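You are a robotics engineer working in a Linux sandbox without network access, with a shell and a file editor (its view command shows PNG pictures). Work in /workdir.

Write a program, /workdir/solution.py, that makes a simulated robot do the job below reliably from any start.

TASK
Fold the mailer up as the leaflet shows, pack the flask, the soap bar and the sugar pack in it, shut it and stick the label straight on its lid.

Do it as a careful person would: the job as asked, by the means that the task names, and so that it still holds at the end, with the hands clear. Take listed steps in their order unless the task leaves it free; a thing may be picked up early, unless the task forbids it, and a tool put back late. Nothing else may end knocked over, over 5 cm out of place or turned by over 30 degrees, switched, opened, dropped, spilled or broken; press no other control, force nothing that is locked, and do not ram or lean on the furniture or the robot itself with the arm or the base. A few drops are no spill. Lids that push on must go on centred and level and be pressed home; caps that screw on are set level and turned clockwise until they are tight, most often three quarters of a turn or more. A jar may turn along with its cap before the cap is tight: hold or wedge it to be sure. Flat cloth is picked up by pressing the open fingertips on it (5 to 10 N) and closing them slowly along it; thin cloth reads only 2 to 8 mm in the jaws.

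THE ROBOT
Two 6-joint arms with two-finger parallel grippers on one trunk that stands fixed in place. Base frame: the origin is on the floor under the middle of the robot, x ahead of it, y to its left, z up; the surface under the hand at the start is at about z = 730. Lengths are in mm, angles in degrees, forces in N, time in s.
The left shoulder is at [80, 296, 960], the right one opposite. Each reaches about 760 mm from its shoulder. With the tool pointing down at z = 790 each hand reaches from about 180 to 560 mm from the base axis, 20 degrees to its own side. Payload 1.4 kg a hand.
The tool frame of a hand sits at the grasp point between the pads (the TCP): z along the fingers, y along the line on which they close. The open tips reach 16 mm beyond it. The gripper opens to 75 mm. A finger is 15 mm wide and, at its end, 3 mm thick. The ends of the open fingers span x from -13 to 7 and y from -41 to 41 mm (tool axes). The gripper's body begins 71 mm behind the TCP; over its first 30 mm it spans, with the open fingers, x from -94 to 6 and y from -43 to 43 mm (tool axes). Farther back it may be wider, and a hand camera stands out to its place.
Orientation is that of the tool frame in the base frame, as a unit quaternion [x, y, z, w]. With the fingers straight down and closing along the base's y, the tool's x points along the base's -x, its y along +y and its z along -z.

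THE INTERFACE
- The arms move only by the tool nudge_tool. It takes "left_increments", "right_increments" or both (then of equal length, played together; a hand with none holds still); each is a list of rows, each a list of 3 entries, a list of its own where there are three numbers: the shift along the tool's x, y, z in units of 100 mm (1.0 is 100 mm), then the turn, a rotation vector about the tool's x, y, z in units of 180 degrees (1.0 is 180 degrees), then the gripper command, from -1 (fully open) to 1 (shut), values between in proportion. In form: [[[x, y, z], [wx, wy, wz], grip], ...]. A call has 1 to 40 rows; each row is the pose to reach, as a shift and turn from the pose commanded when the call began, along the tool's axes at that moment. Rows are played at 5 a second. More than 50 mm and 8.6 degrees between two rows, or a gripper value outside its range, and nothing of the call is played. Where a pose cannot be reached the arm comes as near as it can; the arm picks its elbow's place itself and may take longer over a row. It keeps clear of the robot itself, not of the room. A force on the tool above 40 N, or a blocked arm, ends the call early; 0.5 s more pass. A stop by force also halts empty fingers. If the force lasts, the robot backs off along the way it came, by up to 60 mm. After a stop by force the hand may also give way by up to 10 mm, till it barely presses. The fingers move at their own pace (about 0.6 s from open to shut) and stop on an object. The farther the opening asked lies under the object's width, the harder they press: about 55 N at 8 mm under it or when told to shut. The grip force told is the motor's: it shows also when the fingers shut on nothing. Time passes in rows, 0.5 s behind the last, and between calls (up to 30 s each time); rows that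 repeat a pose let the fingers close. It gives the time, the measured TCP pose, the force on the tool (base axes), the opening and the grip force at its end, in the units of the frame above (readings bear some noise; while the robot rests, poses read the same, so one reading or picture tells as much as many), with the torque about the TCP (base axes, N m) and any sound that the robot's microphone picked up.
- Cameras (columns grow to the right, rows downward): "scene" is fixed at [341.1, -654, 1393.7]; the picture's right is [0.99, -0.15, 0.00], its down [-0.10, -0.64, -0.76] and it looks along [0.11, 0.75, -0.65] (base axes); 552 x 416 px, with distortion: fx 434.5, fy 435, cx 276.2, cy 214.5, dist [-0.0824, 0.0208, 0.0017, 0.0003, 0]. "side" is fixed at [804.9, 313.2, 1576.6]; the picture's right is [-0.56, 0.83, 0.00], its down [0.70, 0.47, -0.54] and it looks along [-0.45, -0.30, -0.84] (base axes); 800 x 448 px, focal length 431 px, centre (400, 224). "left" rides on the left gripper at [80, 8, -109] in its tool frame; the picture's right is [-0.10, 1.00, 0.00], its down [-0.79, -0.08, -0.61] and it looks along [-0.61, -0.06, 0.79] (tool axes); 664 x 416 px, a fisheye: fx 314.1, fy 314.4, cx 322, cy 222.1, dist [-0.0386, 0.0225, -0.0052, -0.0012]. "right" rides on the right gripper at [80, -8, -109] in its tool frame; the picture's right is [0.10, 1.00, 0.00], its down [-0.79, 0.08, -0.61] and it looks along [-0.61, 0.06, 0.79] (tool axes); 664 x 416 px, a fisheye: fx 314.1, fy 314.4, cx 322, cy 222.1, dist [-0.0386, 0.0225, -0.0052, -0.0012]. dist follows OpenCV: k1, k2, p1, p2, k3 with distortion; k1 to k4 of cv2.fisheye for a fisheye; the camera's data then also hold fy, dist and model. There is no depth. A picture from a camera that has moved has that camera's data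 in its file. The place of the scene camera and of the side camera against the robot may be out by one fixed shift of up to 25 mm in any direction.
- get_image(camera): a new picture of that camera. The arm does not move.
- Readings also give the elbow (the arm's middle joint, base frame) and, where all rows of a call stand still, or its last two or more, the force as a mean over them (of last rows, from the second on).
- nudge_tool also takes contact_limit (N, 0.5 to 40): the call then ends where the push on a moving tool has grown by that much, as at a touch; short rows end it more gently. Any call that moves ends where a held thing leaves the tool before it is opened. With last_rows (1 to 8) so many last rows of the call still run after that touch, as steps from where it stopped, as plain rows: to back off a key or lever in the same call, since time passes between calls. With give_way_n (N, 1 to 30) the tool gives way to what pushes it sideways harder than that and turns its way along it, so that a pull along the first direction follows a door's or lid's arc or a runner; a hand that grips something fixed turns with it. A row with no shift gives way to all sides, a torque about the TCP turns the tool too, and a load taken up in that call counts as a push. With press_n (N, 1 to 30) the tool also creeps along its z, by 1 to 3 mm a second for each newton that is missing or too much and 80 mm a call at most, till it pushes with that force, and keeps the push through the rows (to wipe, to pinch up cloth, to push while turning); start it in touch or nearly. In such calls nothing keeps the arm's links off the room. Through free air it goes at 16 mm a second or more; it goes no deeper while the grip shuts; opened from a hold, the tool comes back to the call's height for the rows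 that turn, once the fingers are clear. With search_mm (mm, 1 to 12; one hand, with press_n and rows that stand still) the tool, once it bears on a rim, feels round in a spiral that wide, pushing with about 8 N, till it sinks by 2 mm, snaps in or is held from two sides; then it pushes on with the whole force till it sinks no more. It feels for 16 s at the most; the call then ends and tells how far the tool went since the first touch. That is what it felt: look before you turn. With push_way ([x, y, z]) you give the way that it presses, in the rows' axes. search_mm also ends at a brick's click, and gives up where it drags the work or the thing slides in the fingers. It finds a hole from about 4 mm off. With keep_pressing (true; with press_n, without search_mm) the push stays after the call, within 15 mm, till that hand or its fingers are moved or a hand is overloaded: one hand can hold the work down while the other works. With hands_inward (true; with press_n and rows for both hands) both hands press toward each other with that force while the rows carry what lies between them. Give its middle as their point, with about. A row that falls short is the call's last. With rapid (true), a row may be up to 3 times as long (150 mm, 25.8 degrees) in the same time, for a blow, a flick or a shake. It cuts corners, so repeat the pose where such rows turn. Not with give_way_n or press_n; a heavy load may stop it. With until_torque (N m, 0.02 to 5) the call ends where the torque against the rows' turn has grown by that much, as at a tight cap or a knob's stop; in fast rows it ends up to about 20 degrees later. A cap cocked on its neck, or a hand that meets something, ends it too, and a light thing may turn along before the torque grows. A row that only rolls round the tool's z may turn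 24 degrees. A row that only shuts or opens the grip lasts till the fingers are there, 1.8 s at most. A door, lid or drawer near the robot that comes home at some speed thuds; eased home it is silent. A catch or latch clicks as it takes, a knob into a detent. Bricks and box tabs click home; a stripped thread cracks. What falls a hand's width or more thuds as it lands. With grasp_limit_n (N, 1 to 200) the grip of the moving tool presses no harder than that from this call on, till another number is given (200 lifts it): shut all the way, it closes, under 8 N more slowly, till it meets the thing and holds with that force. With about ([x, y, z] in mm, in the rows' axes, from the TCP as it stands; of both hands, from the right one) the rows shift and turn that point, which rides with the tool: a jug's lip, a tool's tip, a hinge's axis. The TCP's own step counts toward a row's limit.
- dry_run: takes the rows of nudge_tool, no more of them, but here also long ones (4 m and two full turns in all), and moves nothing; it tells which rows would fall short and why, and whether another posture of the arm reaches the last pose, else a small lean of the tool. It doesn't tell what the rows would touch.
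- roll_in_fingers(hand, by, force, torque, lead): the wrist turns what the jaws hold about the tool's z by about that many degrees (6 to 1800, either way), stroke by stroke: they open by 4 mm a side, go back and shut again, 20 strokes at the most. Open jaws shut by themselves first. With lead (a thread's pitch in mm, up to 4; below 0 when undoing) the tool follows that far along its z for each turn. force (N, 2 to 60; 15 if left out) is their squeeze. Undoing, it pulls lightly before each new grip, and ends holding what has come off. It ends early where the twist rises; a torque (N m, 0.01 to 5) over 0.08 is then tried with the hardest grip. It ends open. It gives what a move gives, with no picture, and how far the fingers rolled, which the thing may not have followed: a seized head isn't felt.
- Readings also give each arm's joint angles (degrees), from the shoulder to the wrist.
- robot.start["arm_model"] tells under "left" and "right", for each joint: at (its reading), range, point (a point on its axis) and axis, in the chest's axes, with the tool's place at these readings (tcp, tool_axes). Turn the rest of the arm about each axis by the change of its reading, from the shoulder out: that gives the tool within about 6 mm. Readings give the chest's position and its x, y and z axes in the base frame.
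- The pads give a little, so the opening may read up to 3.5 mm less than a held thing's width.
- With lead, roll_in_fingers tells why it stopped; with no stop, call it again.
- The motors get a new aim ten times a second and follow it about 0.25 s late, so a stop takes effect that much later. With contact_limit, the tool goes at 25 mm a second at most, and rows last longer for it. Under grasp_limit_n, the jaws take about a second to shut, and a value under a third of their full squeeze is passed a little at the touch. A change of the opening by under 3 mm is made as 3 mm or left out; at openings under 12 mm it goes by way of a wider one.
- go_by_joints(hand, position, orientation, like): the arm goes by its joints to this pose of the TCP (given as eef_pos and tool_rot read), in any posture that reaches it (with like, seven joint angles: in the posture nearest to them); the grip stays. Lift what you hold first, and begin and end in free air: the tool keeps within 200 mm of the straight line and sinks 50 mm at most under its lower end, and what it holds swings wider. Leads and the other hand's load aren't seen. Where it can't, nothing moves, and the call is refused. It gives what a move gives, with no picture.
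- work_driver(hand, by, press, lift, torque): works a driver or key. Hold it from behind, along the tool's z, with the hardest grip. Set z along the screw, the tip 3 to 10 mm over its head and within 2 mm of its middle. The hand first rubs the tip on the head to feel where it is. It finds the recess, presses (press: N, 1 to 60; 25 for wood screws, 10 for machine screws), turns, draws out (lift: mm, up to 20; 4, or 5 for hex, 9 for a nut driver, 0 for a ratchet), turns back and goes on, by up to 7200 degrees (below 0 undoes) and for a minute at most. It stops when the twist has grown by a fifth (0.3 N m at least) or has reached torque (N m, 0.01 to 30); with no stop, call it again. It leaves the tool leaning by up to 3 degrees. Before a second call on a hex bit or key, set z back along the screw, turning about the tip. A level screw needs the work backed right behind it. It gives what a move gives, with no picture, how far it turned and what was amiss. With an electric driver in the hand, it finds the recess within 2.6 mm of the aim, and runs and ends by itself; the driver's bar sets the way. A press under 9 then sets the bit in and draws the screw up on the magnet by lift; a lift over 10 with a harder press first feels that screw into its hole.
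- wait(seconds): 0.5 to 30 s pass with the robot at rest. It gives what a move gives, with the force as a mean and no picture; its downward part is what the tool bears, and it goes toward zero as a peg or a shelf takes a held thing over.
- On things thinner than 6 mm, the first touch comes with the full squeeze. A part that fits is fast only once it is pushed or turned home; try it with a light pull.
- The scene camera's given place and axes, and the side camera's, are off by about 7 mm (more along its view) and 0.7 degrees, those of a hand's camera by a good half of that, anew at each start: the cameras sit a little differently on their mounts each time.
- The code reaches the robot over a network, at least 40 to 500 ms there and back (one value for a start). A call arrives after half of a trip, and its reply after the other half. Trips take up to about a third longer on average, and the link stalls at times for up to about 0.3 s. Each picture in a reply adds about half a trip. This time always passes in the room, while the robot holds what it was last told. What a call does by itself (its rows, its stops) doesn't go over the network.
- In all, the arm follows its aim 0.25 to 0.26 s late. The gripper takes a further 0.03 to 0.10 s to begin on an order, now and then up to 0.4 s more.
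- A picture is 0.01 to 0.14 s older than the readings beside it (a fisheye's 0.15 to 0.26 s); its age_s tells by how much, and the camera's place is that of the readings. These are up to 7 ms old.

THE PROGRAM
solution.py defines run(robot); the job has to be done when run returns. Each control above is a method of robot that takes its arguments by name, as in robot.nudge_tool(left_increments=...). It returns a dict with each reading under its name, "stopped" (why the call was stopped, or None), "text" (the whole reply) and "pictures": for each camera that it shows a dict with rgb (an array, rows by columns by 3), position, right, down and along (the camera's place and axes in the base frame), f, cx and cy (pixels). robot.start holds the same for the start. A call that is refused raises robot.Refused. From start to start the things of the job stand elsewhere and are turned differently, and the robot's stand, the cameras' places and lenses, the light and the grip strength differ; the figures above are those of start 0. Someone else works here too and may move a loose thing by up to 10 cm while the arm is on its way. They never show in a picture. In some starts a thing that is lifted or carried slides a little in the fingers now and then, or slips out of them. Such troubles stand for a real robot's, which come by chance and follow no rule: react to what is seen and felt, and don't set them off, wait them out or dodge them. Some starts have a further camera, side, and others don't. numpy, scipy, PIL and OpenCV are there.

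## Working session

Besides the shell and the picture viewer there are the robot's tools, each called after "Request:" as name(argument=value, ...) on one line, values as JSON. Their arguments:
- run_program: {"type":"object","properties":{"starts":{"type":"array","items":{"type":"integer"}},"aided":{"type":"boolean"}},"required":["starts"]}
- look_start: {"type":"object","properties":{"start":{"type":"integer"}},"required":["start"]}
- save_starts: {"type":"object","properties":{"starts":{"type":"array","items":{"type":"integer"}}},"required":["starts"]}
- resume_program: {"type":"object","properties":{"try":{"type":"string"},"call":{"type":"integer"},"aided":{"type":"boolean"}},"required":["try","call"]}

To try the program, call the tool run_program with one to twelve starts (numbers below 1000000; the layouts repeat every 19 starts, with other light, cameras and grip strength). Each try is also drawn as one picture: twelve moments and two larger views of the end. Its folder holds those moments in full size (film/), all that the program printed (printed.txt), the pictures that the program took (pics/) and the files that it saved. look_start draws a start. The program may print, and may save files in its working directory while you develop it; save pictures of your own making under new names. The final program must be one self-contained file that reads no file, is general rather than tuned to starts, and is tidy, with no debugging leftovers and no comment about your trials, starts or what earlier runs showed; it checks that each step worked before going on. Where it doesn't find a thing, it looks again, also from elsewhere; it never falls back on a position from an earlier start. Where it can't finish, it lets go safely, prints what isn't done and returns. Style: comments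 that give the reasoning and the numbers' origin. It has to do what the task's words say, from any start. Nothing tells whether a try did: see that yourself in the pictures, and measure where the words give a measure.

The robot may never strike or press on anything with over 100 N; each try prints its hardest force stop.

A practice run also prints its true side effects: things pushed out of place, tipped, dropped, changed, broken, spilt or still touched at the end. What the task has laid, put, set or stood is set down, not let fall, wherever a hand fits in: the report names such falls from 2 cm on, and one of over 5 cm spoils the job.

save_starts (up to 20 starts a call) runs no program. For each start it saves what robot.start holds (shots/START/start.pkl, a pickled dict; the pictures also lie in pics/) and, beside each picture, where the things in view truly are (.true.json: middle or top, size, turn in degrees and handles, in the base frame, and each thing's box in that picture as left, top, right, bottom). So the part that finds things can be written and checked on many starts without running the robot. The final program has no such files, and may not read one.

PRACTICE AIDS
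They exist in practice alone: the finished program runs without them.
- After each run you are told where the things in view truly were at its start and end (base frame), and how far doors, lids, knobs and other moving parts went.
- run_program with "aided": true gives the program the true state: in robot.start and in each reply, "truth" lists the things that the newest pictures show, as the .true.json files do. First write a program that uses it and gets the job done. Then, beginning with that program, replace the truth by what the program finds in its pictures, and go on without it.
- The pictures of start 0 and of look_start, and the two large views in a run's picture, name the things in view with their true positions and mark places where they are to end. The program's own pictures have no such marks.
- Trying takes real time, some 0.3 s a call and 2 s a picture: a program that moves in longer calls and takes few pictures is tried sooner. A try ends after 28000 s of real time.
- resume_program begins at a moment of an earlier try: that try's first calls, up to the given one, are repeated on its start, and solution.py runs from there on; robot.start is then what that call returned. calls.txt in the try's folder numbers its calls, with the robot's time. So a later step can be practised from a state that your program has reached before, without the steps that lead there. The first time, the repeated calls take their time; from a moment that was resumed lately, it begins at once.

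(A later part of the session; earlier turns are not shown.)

Request:
resume_program(try="048_start12", call=327, aided=true)

```text
start 12: the program ran to its end; ended at 1097 s after 104 calls; force stops 0; side effects: po box right front ear is still touched; po box right back ear is still touched; po box left inner is still touched; picture: runs/053_start12/film.png
truly, at the start (base frame, mm): mailer middle [333.0, 29.0, 731.0], turned -96.0 degrees; flask middle [311.0, 352.0, 740.0], turned 73.0 degrees; mailer inside top [337.0, 28.0, 733.0], turned -96.0 degrees; soap bar middle [614.0, 364.0, 740.0], turned 105.0 degrees; sugar pack middle [465.0, 290.0, 740.0], turned -25.0 degrees; label middle [519.0, -341.0, 805.0], turned -88.0 degrees; mailer left inner wall middle [355.0, 231.0, 731.0], turned to 0.0 degrees (shut 90.0, open 0.0); mailer right front ear middle [231.0, -87.0, 731.0], turned to -0.0 degrees (shut 90.0, open 0.0); mailer right outer wall middle [318.0, -106.0, 731.0], turned to -0.0 degrees (shut 90.0, open 0.0); mailer front wall middle [243.0, 38.0, 731.0], turned to 0.0 degrees (shut 90.0, open 0.0); mailer left wall top middle [351.0, 197.0, 731.0], turned to 0.0 degrees (shut 90.0, open 0.0); mailer right wall top middle [315.0, -140.0, 731.0], turned to 0.0 degrees (shut 90.0, open 0.0); mailer right inner wall middle [311.0, -174.0, 731.0], turned to 0.0 degrees (shut 90.0, open 0.0); mailer left outer wall middle [347.0, 163.0, 731.0], turned to -0.0 degrees (shut 90.0, open 0.0); mailer right back ear middle [408.0, -106.0, 731.0], turned to 0.0 degrees (shut 90.0, open 0.0); mailer back wall middle [423.0, 19.0, 731.0], turned to -0.0 degrees (shut 90.0, open 0.0)
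truly, at the end (base frame, mm): mailer middle [324.0, -12.0, 734.0], turned -85.0 degrees; flask middle [311.0, 352.0, 740.0], turned 73.0 degrees; mailer inside top [328.0, -11.0, 735.0], turned -85.0 degrees; soap bar middle [614.0, 364.0, 740.0], turned 105.0 degrees; sugar pack middle [465.0, 290.0, 740.0], turned -25.0 degrees; label middle [519.0, -341.0, 805.0], turned -88.0 degrees; mailer right back ear middle [367.0, -104.0, 768.0], turned to 98.4 degrees (shut 90.0, open 0.0); mailer left inner wall middle [312.0, 118.0, 749.0], turned to 40.6 degrees (shut 90.0, open 0.0); mailer left outer wall middle [312.0, 123.0, 737.0], turned to 7.6 degrees (shut 90.0, open 0.0); mailer left front ear middle [277.0, 80.0, 766.0], turned to 101.4 degrees (shut 90.0, open 0.0); mailer right outer wall middle [334.0, -142.0, 751.0], turned to 30.7 degrees (shut 90.0, open 0.0); mailer left wall top middle [310.0, 151.0, 744.0], turned to 126.3 degrees (shut 90.0, open 0.0); mailer right front ear middle [292.0, -107.0, 767.0], turned to 106.2 degrees (shut 90.0, open 0.0); mailer left back ear middle [351.0, 86.0, 767.0], turned to 101.8 degrees (shut 90.0, open 0.0); mailer right wall top middle [336.0, -169.0, 770.0], turned to 52.3 degrees (shut 90.0, open 0.0); mailer right inner wall middle [335.0, -166.0, 804.0], turned to 13.6 degrees (shut 90.0, open 0.0)
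truly, parts that move: mailer left inner wall turns from 90 (shut) to 0 (open) degrees: 0 at the start, -0.9 to 41.6 on the way, 40.6 at the end; mailer right front ear turns from 90 (shut) to 0 (open) degrees: -0 at the start, -0.8 to 171.9 on the way, 106.2 at the end; mailer right outer wall turns from 90 (shut) to 0 (open) degrees: -0 at the start, -0 to 86.4 on the way, 30.7 at the end; mailer front wall turns from 90 (shut) to 0 (open) degrees: 0 at the start, 0 to 80.7 on the way, 79.9 at the end; mailer left wall top turns from 90 (shut) to 0 (open) degrees: 0 at the start, -1.7 to 126.3 on the way, 126.3 at the end; mailer right wall top turns from 90 (shut) to 0 (open) degrees: 0 at the start, -2.3 to 98.1 on the way, 52.3 at the end; mailer right inner wall turns from 90 (shut) to 0 (open) degrees: 0 at the start, -0.5 to 39.7 on the way, 13.6 at the end; mailer left outer wall turns from 90 (shut) to 0 (open) degrees: -0 at the start, -0 to 84.7 on the way, 7.6 at the end
```

```bash
cd /workdir && python3 tools/lg.py 53 | cut -c1-150
```

```text
[327] the front wall (72, 34) 1.0
[333] the left front ear (90, 30) 1.0
[339] look left 286 493 [363 9 -94] {'left front ear': 93} M349,4,732 -94 fw=79 lfe=99 liw=32 rbe=100 riw=40
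[339] MARK left
[339] the left side (10,) 1.0
[341] look left 336 479 [364 8 -94] {} 
[342] l [-223 -7 52][-240 -7 27] f0.0 
[343] l [-207 -1 41][-224 -1 16] f0.0 lbe=100
[344] l [-192 2 29][-209 2 4] f0.0 
[345] l [-199 0 17][-200 0 15] f56.1 
[346] l [-101 1 99][-103 1 99] f56.1 M350,3,732 -95 liw=19 low=85
[347] l [-170 0 74][-172 0 73] f56.0 M349,5,732 -94 liw=21 low=42 lwt=-2
[348] l [-155 1 83][-181 1 68] f0.1 liw=25
[349] l [-193 -14 153][-219 -14 138] f0.0 
[350] look left 350 542 [364 9 -94] {'left outer': 42, 'left top': 0, 'left inner': 25} 
[350] the left side (10,) 1.0
[352] look left 302 431 [365 10 -94] {} 
[353] l [-155 -8 85][-190 -9 58] f0.0 
[354] l [-143 -1 72][-178 -1 45] f0.0 
[355] l [-131 4 57][-166 4 30] f0.3 
[356] l [-147 4 44][-150 4 43] f29.5 liw=2 lwt=9
[357] l [-162 5 4][-164 5 5] f56.3 M349,4,732 -94 liw=-1 lwt=109
[358] l [-120 2 64][-122 2 65] f55.9 M348,4,732 -94 liw=2 low=70 lwt=45
[359] l [-151 1 43][-154 1 43] f55.9 M347,5,732 -94 low=37 lwt=53
[360] l [-127 1 43][-171 1 43] f0.1 liw=10 low=29
[361] l [-130 -11 124][-174 -11 124] f0.0 
[362] look left 307 525 [362 10 -94] {'left outer': 40, 'left top': 45, 'left inner': 10} 
[364] the front wall (72, 34) 1.0
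[371] the right front ear (90, 30) 0.97
[377] look right 276 478 [364 12 -92] {'right front ear': 93} M349,10,732 -92 rfe=99
[377] MARK right
[377] the right side (10,) 1.0
[379] look right 326 479 [363 12 -92] {} 
[380] r [235 -4 35][215 -5 58] f0.0 
[381] r [221 2 25][201 2 48] f0.2 M349,9,732 -92
[382] r [204 3 11][185 3 34] f0.1 
[383] r [195 3 22][194 3 23] f56.1 M349,10,732 -92 row=2
[384] r [103 2 100][101 2 100] f55.8 M349,9,733 -92 t1 riw=18 row=86 rwt=-2
[385] r [172 -0 72][170 -0 73] f55.4 M347,8,732 -93 riw=22 row=41
[386] r [182 -0 67][155 -0 82] f0.0 riw=30
[387] r [219 -13 140][193 -13 154] f0.2 
[388] look right 368 558 [361 12 -92] {'right outer': 42, 'right top': 0, 'right inner': 25} 
[388] the right side (10,) 1.0
[390] look right 288 407 [361 12 -92] {} 
[391] r [190 -12 57][155 -12 83] f0.1 
[392] r [179 -5 42][143 -5 69] f0.1 
[393] r [168 5 27][133 4 53] f0.1 
[394] r [149 4 41][147 4 43] f56.1 M347,9,732 -92 riw=-0 row=44 rwt=11
[395] r [166 5 7][164 5 6] f56.0 M347,10,732 -92 riw=8 row=3 rwt=98
[396] r [120 4 66][118 4 65] f55.8 riw=2 row=74 rwt=41
[397] r [154 3 44][152 3 44] f56.2 M346,10,732 -93 t1 row=37 rwt=53
[398] r [173 2 44][129 2 43] f0.1 M346,10,732 -93 riw=13 row=32
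[399] r [170 -13 125][127 -12 125] f0.1 
[400] look right 303 501 [361 12 -92] {'right outer': 40, 'right top': 45, 'right inner': 10} 
[402] MARK creased
[403] the left back ear (5, 88) 0.53
[411] look left 147 319 [350 14 -93] {'back': 48, 'left back ear': 88} M339,10,733 -93 t1 bw=47 lbe=88
[411] the right back ear (39, 88) 0.05
[421] look right 0 278 [352 12 -93] {'back': 85, 'right back ear': 88} M330,10,734 -92 t2 rbe=89 rfe=100
[421] MARK back
[421] the left side (20, -20) 0.36
[423] look left 230 393 [342 17 -92] {} M330,11,734 -92 t2 bw=84
[424] l [-196 -20 69][-215 -20 43] f0.0 
[425] l [-140 -21 76][-161 -21 47] f0.2 liw=18 low=36 lwt=65
[426] l [-110 -18 90][-140 -18 48] f0.0 M334,3,735 -92 t3 low=48 lwt=63 rbe=91 rfe=102
[427] l [-85 -20 86][-116 -21 39] f0.2 M338,-25,738 -89 t3 liw=21 low=40 lwt=70 rbe=100 rfe=115
[428] l [-78 -21 55][-124 -22 22] f1.1 M338,-26,738 -88 t3 lbe=90 liw=34 low=21 lwt=98
[429] l [-86 -33 28][-122 -34 19] f0.2 M331,-26,736 -85 t2 lbe=106 lfe=104 liw=42 low=14 lwt=116 rbe=102
[430] l [-91 -30 24][-111 -30 23] f0.1 M325,-16,734 -85 t2 lbe=102 lfe=102 low=9 lwt=124 rbe=100 rfe=111
[431] l [-96 -26 23][-106 -26 23] f0.4 M324,-12,734 -85 t2 low=8 lwt=126 rfe=106
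[431] MARK end
```

```bash
cd /workdir
python3 - <<'E'
s=open('src/fold.py').read()
a=s.index("    ROLL = ("); b=s.index("    def roll_path")
s=s[:a]+'''    ROLL = (((180, 80), (223, 19)), ((117, 81), (160, 20)), ((101, 86), (143, 26)), ((91, 93), (129, 39)), ((80, 90), (115, 45)),
            ((73, 80), (106, 44)), ((62, 66), (106, 34)), ((70, 42), (106, 30)), ((86, 31), (106, 29)), ((95, 28), (105, 28)))

'''+s[b:]
s=s.replace("[keys[k] for k in (0, 3, 5, 7)]","[keys[k] for k in (1, 5, 7, 9)]").replace("push=-3 * UP if k > 3 else None","push=-3 * UP if k > 5 else None")
open('src/fold.py','w').write(s)
E
cat > /tmp/a.py <<'E'
import sys; sys.path.insert(0,'/workdir/tools')
from lib import *
b=up(bot_from(53,'back')); m=b.tracker.block['mailer']
print(b.tracker.x[m][:6])
for x in (350,380,410,440):
  b.tracker.x[m[0]]=x; b.tracker.x[m[1]]=0; b.tracker.x[m[5]]=-90
  for opt in ((35,5),(25,-10),(15,-25)):
    keys=b.roll_path('left',*opt); card=b.card({'left outer':90,'left top':90,'left inner':90})
    print(x,opt,' | '.join(why(b,'left',*keys[k],card=card if k>4 else None).split(']')[1] for k in (1,5,7,9)))
E
python3 /tmp/a.py
```

```text
[351.63  12.12   0.     0.     0.   -93.25]
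350 (35, 5)  joint=13 plat=14 |  joint=15 plat=14 |  joint=27 plat=13 card=22 |  plat=13 card=17
350 (25, -10)  joint=18 plat=11 |  joint=20 plat=11 |  plat=11 card=29 |  plat=11 card=25
350 (15, -25)  joint=26 plat=13 |  joint=27 plat=13 |  plat=13 |  plat=13
380 (35, 5)  joint=20 |  joint=22 |  card=22 |  card=17
380 (25, -10)  joint=26 |  joint=27 |  card=29 |  card=25
380 (15, -25)   |   |   |  
410 (35, 5)  joint=27 |  joint=29 |  card=22 |  card=17
410 (25, -10)   |   |  card=29 |  card=25
410 (15, -25)   |   |   |  
440 (35, 5)   |   |  card=22 |  card=17
440 (25, -10)   |   |  card=29 |  card=25
440 (15, -25)   |   |   |  
```

```bash
cd /workdir && python3 - <<'E'
s=open('src/fold.py').read()
s=s.replace("""            self.go(hand, *[place(*grip, angle) for angle in np.linspace(self.tracker.angles['back'], end, 7)[1:]], speed=8)
            self.look(hand, moved=6, changed={'back': end - 2, name: grip[1]})
""","""            M, now = self.tracker.M, self.tracker.angles['back']
            goal = self.site if hand == holder else M
            self.go(hand, *[between(M, goal, t) @ inv(M) @ place(*grip, now + t * (end - now)) for t in np.linspace(0, 1, 7)[1:]],
                    speed=8, push=-2 * UP)
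            self.tracker.put(goal)
            self.look(other(holder), moved=8, changed={'back': end - 2, name: grip[1]})
""")
open('src/fold.py','w').write(s)
s=open('src/track.py').read()
s=s.replace("""    def loosen(self""","""    def put(self, M):
        \"\"\"The mailer has been moved to this pose.\"\"\"
        self.x[self.block['mailer'][[0, 1, 5]]] = *M[:2, 3], np.degrees(np.arctan2(M[1, 0], M[0, 0]))

    def loosen(self""")
open('src/track.py','w').write(s)
E
cat > exp/f7.py <<'E'
def experiment(d):
    aid(); b = upgrade(d.restore()); b.site = pose([395, 10, TABLE], rot('z', -90))
    b.park('right'); b.raise_back('right'); d.mark('back'); d.verbose = True
    b.roll('left'); d.mark('rolled')
    T = b.arms['left'].true_pose(b.arms['left'].goal, 0)
    b.go('left', T, opening=[20], speed=3, hold=3)
    b.go('left', T, opening=[35], speed=3, hold=3)
E
python3 tools/build.py f7 53 creased && python3 tools/mock.py 12
```

```text
resume 053_start12 call 402
[403] the left back ear (5, 88) 0.53
[411] the right back ear (39, 88) 0.06
[421] the left side (20, -20) 0.36
mock ok, calls 33, 2 s
```

Request:
resume_program(try="053_start12", call=402, aided=true)

```text
start 12: the program ran to its end; ended at 1108 s after 35 calls; force stops 0; side effects: po box right back ear is still touched; picture: runs/054_start12/film.png
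truly, at the start (base frame, mm): mailer middle [333.0, 29.0, 731.0], turned -96.0 degrees; flask middle [311.0, 352.0, 740.0], turned 73.0 degrees; mailer inside top [337.0, 28.0, 733.0], turned -96.0 degrees; soap bar middle [614.0, 364.0, 740.0], turned 105.0 degrees; sugar pack middle [465.0, 290.0, 740.0], turned -25.0 degrees; label middle [519.0, -341.0, 805.0], turned -88.0 degrees; mailer left inner wall middle [355.0, 231.0, 731.0], turned to 0.0 degrees (shut 90.0, open 0.0); mailer right front ear middle [231.0, -87.0, 731.0], turned to -0.0 degrees (shut 90.0, open 0.0); mailer right outer wall middle [318.0, -106.0, 731.0], turned to -0.0 degrees (shut 90.0, open 0.0); mailer front wall middle [243.0, 38.0, 731.0], turned to 0.0 degrees (shut 90.0, open 0.0); mailer left wall top middle [351.0, 197.0, 731.0], turned to 0.0 degrees (shut 90.0, open 0.0); mailer right wall top middle [315.0, -140.0, 731.0], turned to 0.0 degrees (shut 90.0, open 0.0); mailer right inner wall middle [311.0, -174.0, 731.0], turned to 0.0 degrees (shut 90.0, open 0.0); mailer left outer wall middle [347.0, 163.0, 731.0], turned to -0.0 degrees (shut 90.0, open 0.0); mailer right back ear middle [408.0, -106.0, 731.0], turned to 0.0 degrees (shut 90.0, open 0.0); mailer back wall middle [423.0, 19.0, 731.0], turned to -0.0 degrees (shut 90.0, open 0.0)
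truly, at the end (base frame, mm): mailer middle [374.0, 6.0, 731.0], turned -88.0 degrees; flask middle [311.0, 352.0, 740.0], turned 73.0 degrees; soap bar middle [614.0, 364.0, 740.0], turned 105.0 degrees; sugar pack middle [465.0, 290.0, 740.0], turned -25.0 degrees; label middle [519.0, -341.0, 805.0], turned -88.0 degrees; mailer left front ear middle [335.0, 105.0, 765.0], turned to 89.5 degrees (shut 90.0, open 0.0); mailer right back ear middle [413.0, -93.0, 764.0], turned to 89.4 degrees (shut 90.0, open 0.0); mailer left outer wall middle [371.0, 110.0, 763.0], turned to 89.8 degrees (shut 90.0, open 0.0); mailer left inner wall middle [372.0, 103.0, 766.0], turned to 109.1 degrees (shut 90.0, open 0.0); mailer left wall top middle [371.0, 106.0, 796.0], turned to 69.5 degrees (shut 90.0, open 0.0); mailer right outer wall middle [378.0, -124.0, 748.0], turned to 30.5 degrees (shut 90.0, open 0.0); mailer right front ear middle [340.0, -91.0, 765.0], turned to 98.6 degrees (shut 90.0, open 0.0); mailer right wall top middle [379.0, -152.0, 767.0], turned to 52.3 degrees (shut 90.0, open 0.0); mailer left back ear middle [407.0, 107.0, 764.0], turned to 89.5 degrees (shut 90.0, open 0.0); mailer right inner wall middle [379.0, -149.0, 801.0], turned to 13.6 degrees (shut 90.0, open 0.0); mailer right lid wing middle [448.0, -107.0, 852.0], turned to 0.3 degrees (shut 90.0, open 0.0)
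truly, parts that move: mailer left inner wall turns from 90 (shut) to 0 (open) degrees: 0 at the start, -0.9 to 110.4 on the way, 109.1 at the end; mailer right front ear turns from 90 (shut) to 0 (open) degrees: -0 at the start, -0.8 to 171.9 on the way, 98.6 at the end; mailer right outer wall turns from 90 (shut) to 0 (open) degrees: -0 at the start, -0 to 86.4 on the way, 30.5 at the end; mailer front wall turns from 90 (shut) to 0 (open) degrees: 0 at the start, 0 to 80.7 on the way, 79.9 at the end; mailer left wall top turns from 90 (shut) to 0 (open) degrees: 0 at the start, -1.7 to 108.7 on the way, 69.5 at the end; mailer right wall top turns from 90 (shut) to 0 (open) degrees: 0 at the start, -2.3 to 98.1 on the way, 52.3 at the end; mailer right inner wall turns from 90 (shut) to 0 (open) degrees: 0 at the start, -0.5 to 39.7 on the way, 13.6 at the end; mailer left outer wall turns from 90 (shut) to 0 (open) degrees: -0 at the start, -0 to 89.9 on the way, 89.8 at the end
```

```bash
cd /workdir && python3 tools/lg.py 54 | cut -c1-150
```

```text
[403] the left back ear (5, 88) 0.53
[411] look left 160 322 [350 15 -92] {'back': 48, 'left back ear': 88} M339,11,731 -92 bw=48 fw=80 lbe=88 lfe=99 liw=10 low=28 lwt=54 rbe=100
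[411] the right back ear (39, 88) 0.02
[421] look left 0 426 [395 10 -90] {'back': 85, 'right back ear': 88} M375,8,732 -89 rbe=88 rfe=99 riw=14 row=31 rwt=52
[421] MARK back
[421] the left side (20, -20) 0.36
[423] look left 200 399 [390 14 -90] {} M375,8,731 -89 bw=85
[424] l [-178 -22 78][-222 -22 18] f0.0 
[425] l [-116 -24 81][-159 -25 20] f0.1 liw=22 low=46 lwt=73
[426] l [-101 -23 87][-144 -23 25] f0.1 liw=23 low=48 lwt=75
[427] l [-93 -21 91][-131 -22 38] f0.8 M375,8,732 -89 low=55 lwt=70
[428] l [-83 -19 88][-118 -20 43] f0.5 liw=19 low=72 lwt=63
[429] l [-76 -18 80][-108 -18 44] f0.4 M375,8,731 -89 low=85 lwt=61
[430] l [-63 -19 67][-108 -19 35] f0.1 liw=30 lwt=72
[431] ODD ['stopped in row 7 (left hand): the held thing left the tool; the comman']
[432] l [-70 -20 39][-105 -20 27] f0.4 M375,7,731 -89 lbe=91 lfe=89 liw=71 low=88
[433] l [-82 -22 30][-103 -22 28] f1.0 M374,6,732 -88 lbe=90 liw=96 lwt=68
[434] ODD ['stopped in row 6 (left hand): the held thing left the tool; the comman']
[435] l [-91 -22 27][-100 -22 26] f55.7 liw=110 low=90 rbe=90
[435] MARK rolled
[436] l [-88 -22 25][-108 -23 25] f0.1 M374,6,731 -88
[437] l [-82 -22 25][-117 -22 25] f0.0 
[437] MARK end
```

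```bash
cd /workdir && cat > /tmp/a.py <<'E'
import sys; sys.path.insert(0,'/workdir/tools')
from lib import *
L=log(54)
for i,(n,kw,r,ex) in enumerate(L):
    if 402+i>=432: print(402+i,[k for k in r if not k.startswith(('left_','right_','chest'))], [l[:200] for l in r['text'].split('\n') if l and not l.startswith(('time','left_','right_','chest'))])
for t in L[-1][2]['truth']:
    if 'left' in t['name'] or t['name']=='mailer': print({k:v for k,v in t.items() if k!='box'})
E
python3 /tmp/a.py; ls runs/054_start12/film
```

```text
432 ['stopped', 'text', 'time', "left joints allow a turn about the tool's z of", 'truth', 'pictures'] ["left joints allow a turn about the tool's z of: [160.0, -90.0]"]
433 ['stopped', 'text', 'time', "left joints allow a turn about the tool's z of", 'truth', 'pictures'] ["left joints allow a turn about the tool's z of: [160.0, -80.0]"]
434 ['stopped', 'text', 'time', "left joints allow a turn about the tool's z of", 'stopped in row 6 (left hand)', 'truth', 'pictures'] ["left joints allow a turn about the tool's z of: [60.0, -80.0]", 'stopped in row 6 (left hand): the held thing left the tool; the commanded pose is now the measured one']
435 ['stopped', 'text', 'time', "left joints allow a turn about the tool's z of", 'truth', 'pictures'] ["left joints allow a turn about the tool's z of: [70.0, -80.0]"]
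436 ['stopped', 'text', 'time', "left joints allow a turn about the tool's z of", 'truth', 'pictures'] ["left joints allow a turn about the tool's z of: [70.0, -80.0]"]
437 ['stopped', 'text', 'time', "left joints allow a turn about the tool's z of", 'truth', 'pictures'] ["left joints allow a turn about the tool's z of: [70.0, -80.0]"]
{'name': 'mailer', 'centre': [374.0, 6.0, 731.0], 'size': [206.0, 118.0, 3.0], 'yaw': -88.0, 'tilt': 0, 'foot_top_z': [730.0, 733.0]}
{'name': 'mailer left front ear', 'centre': [335.0, 105.0, 765.0], 'handles': [[356.0, 106.0, 763.0]], 'moves': 'turns', 'axis': [0.13, 0.0, -0.99], 'pivot': [308.0, 104.0, 763.0], 'now': 89.5, 'shut_open': [90.0, 0.0]}
{'name': 'mailer left outer wall', 'centre': [371.0, 110.0, 763.0], 'moves': 'turns', 'axis': [1.0, 0.03, 0.0], 'pivot': [371.0, 110.0, 731.0], 'now': 89.8, 'shut_open': [90.0, 0.0]}
{'name': 'mailer left inner wall', 'centre': [372.0, 103.0, 766.0], 'handles': [[372.0, 102.0, 743.0]], 'moves': 'turns', 'axis': [1.0, 0.03, 0.0], 'pivot': [372.0, 103.0, 797.0], 'now': 109.2, 'shut_open': [90.0, 0.0]}
{'name': 'mailer left wall top', 'centre': [371.0, 106.0, 796.0], 'moves': 'turns', 'axis': [1.0, 0.03, 0.0], 'pivot': [371.0, 110.0, 795.0], 'now': 69.5, 'shut_open': [90.0, 0.0]}
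{'name': 'mailer left back ear', 'centre': [407.0, 107.0, 764.0], 'handles': [[386.0, 107.0, 762.0]], 'moves': 'turns', 'axis': [0.1, 0.0, 1.0], 'pivot': [434.0, 108.0, 764.0], 'now': 89.5, 'shut_open': [90.0, 0.0]}
00_792s.png
01_835s.png
02_835s.png
03_880s.png
04_927s.png
05_927s.png
06_977s.png
07_977s.png
08_1029s.png
09_1086s.png
10_1086s.png
11_1108s.png
```

View /workdir/runs/054_start12/film.png

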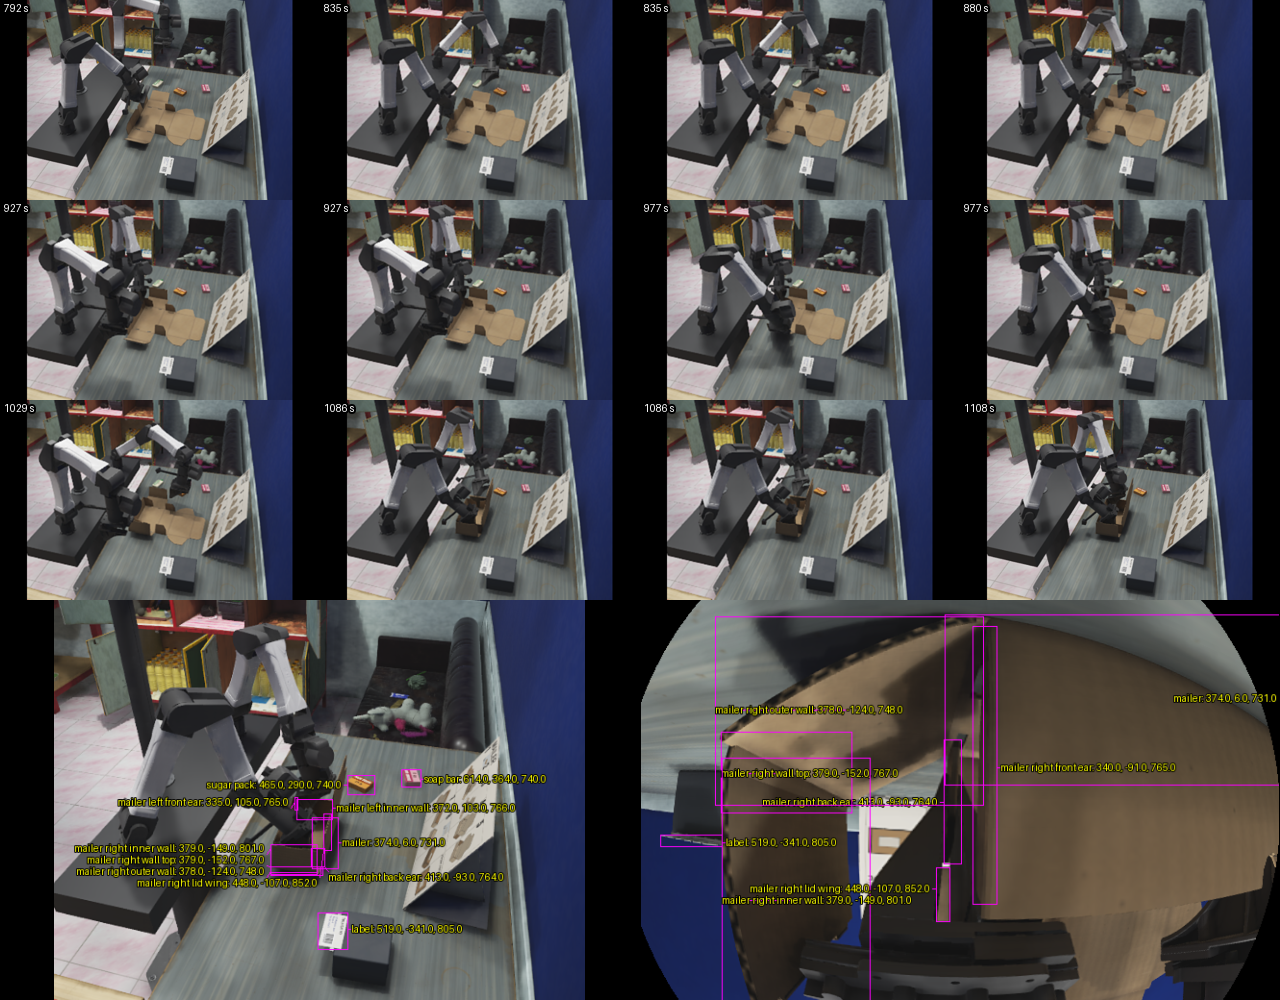

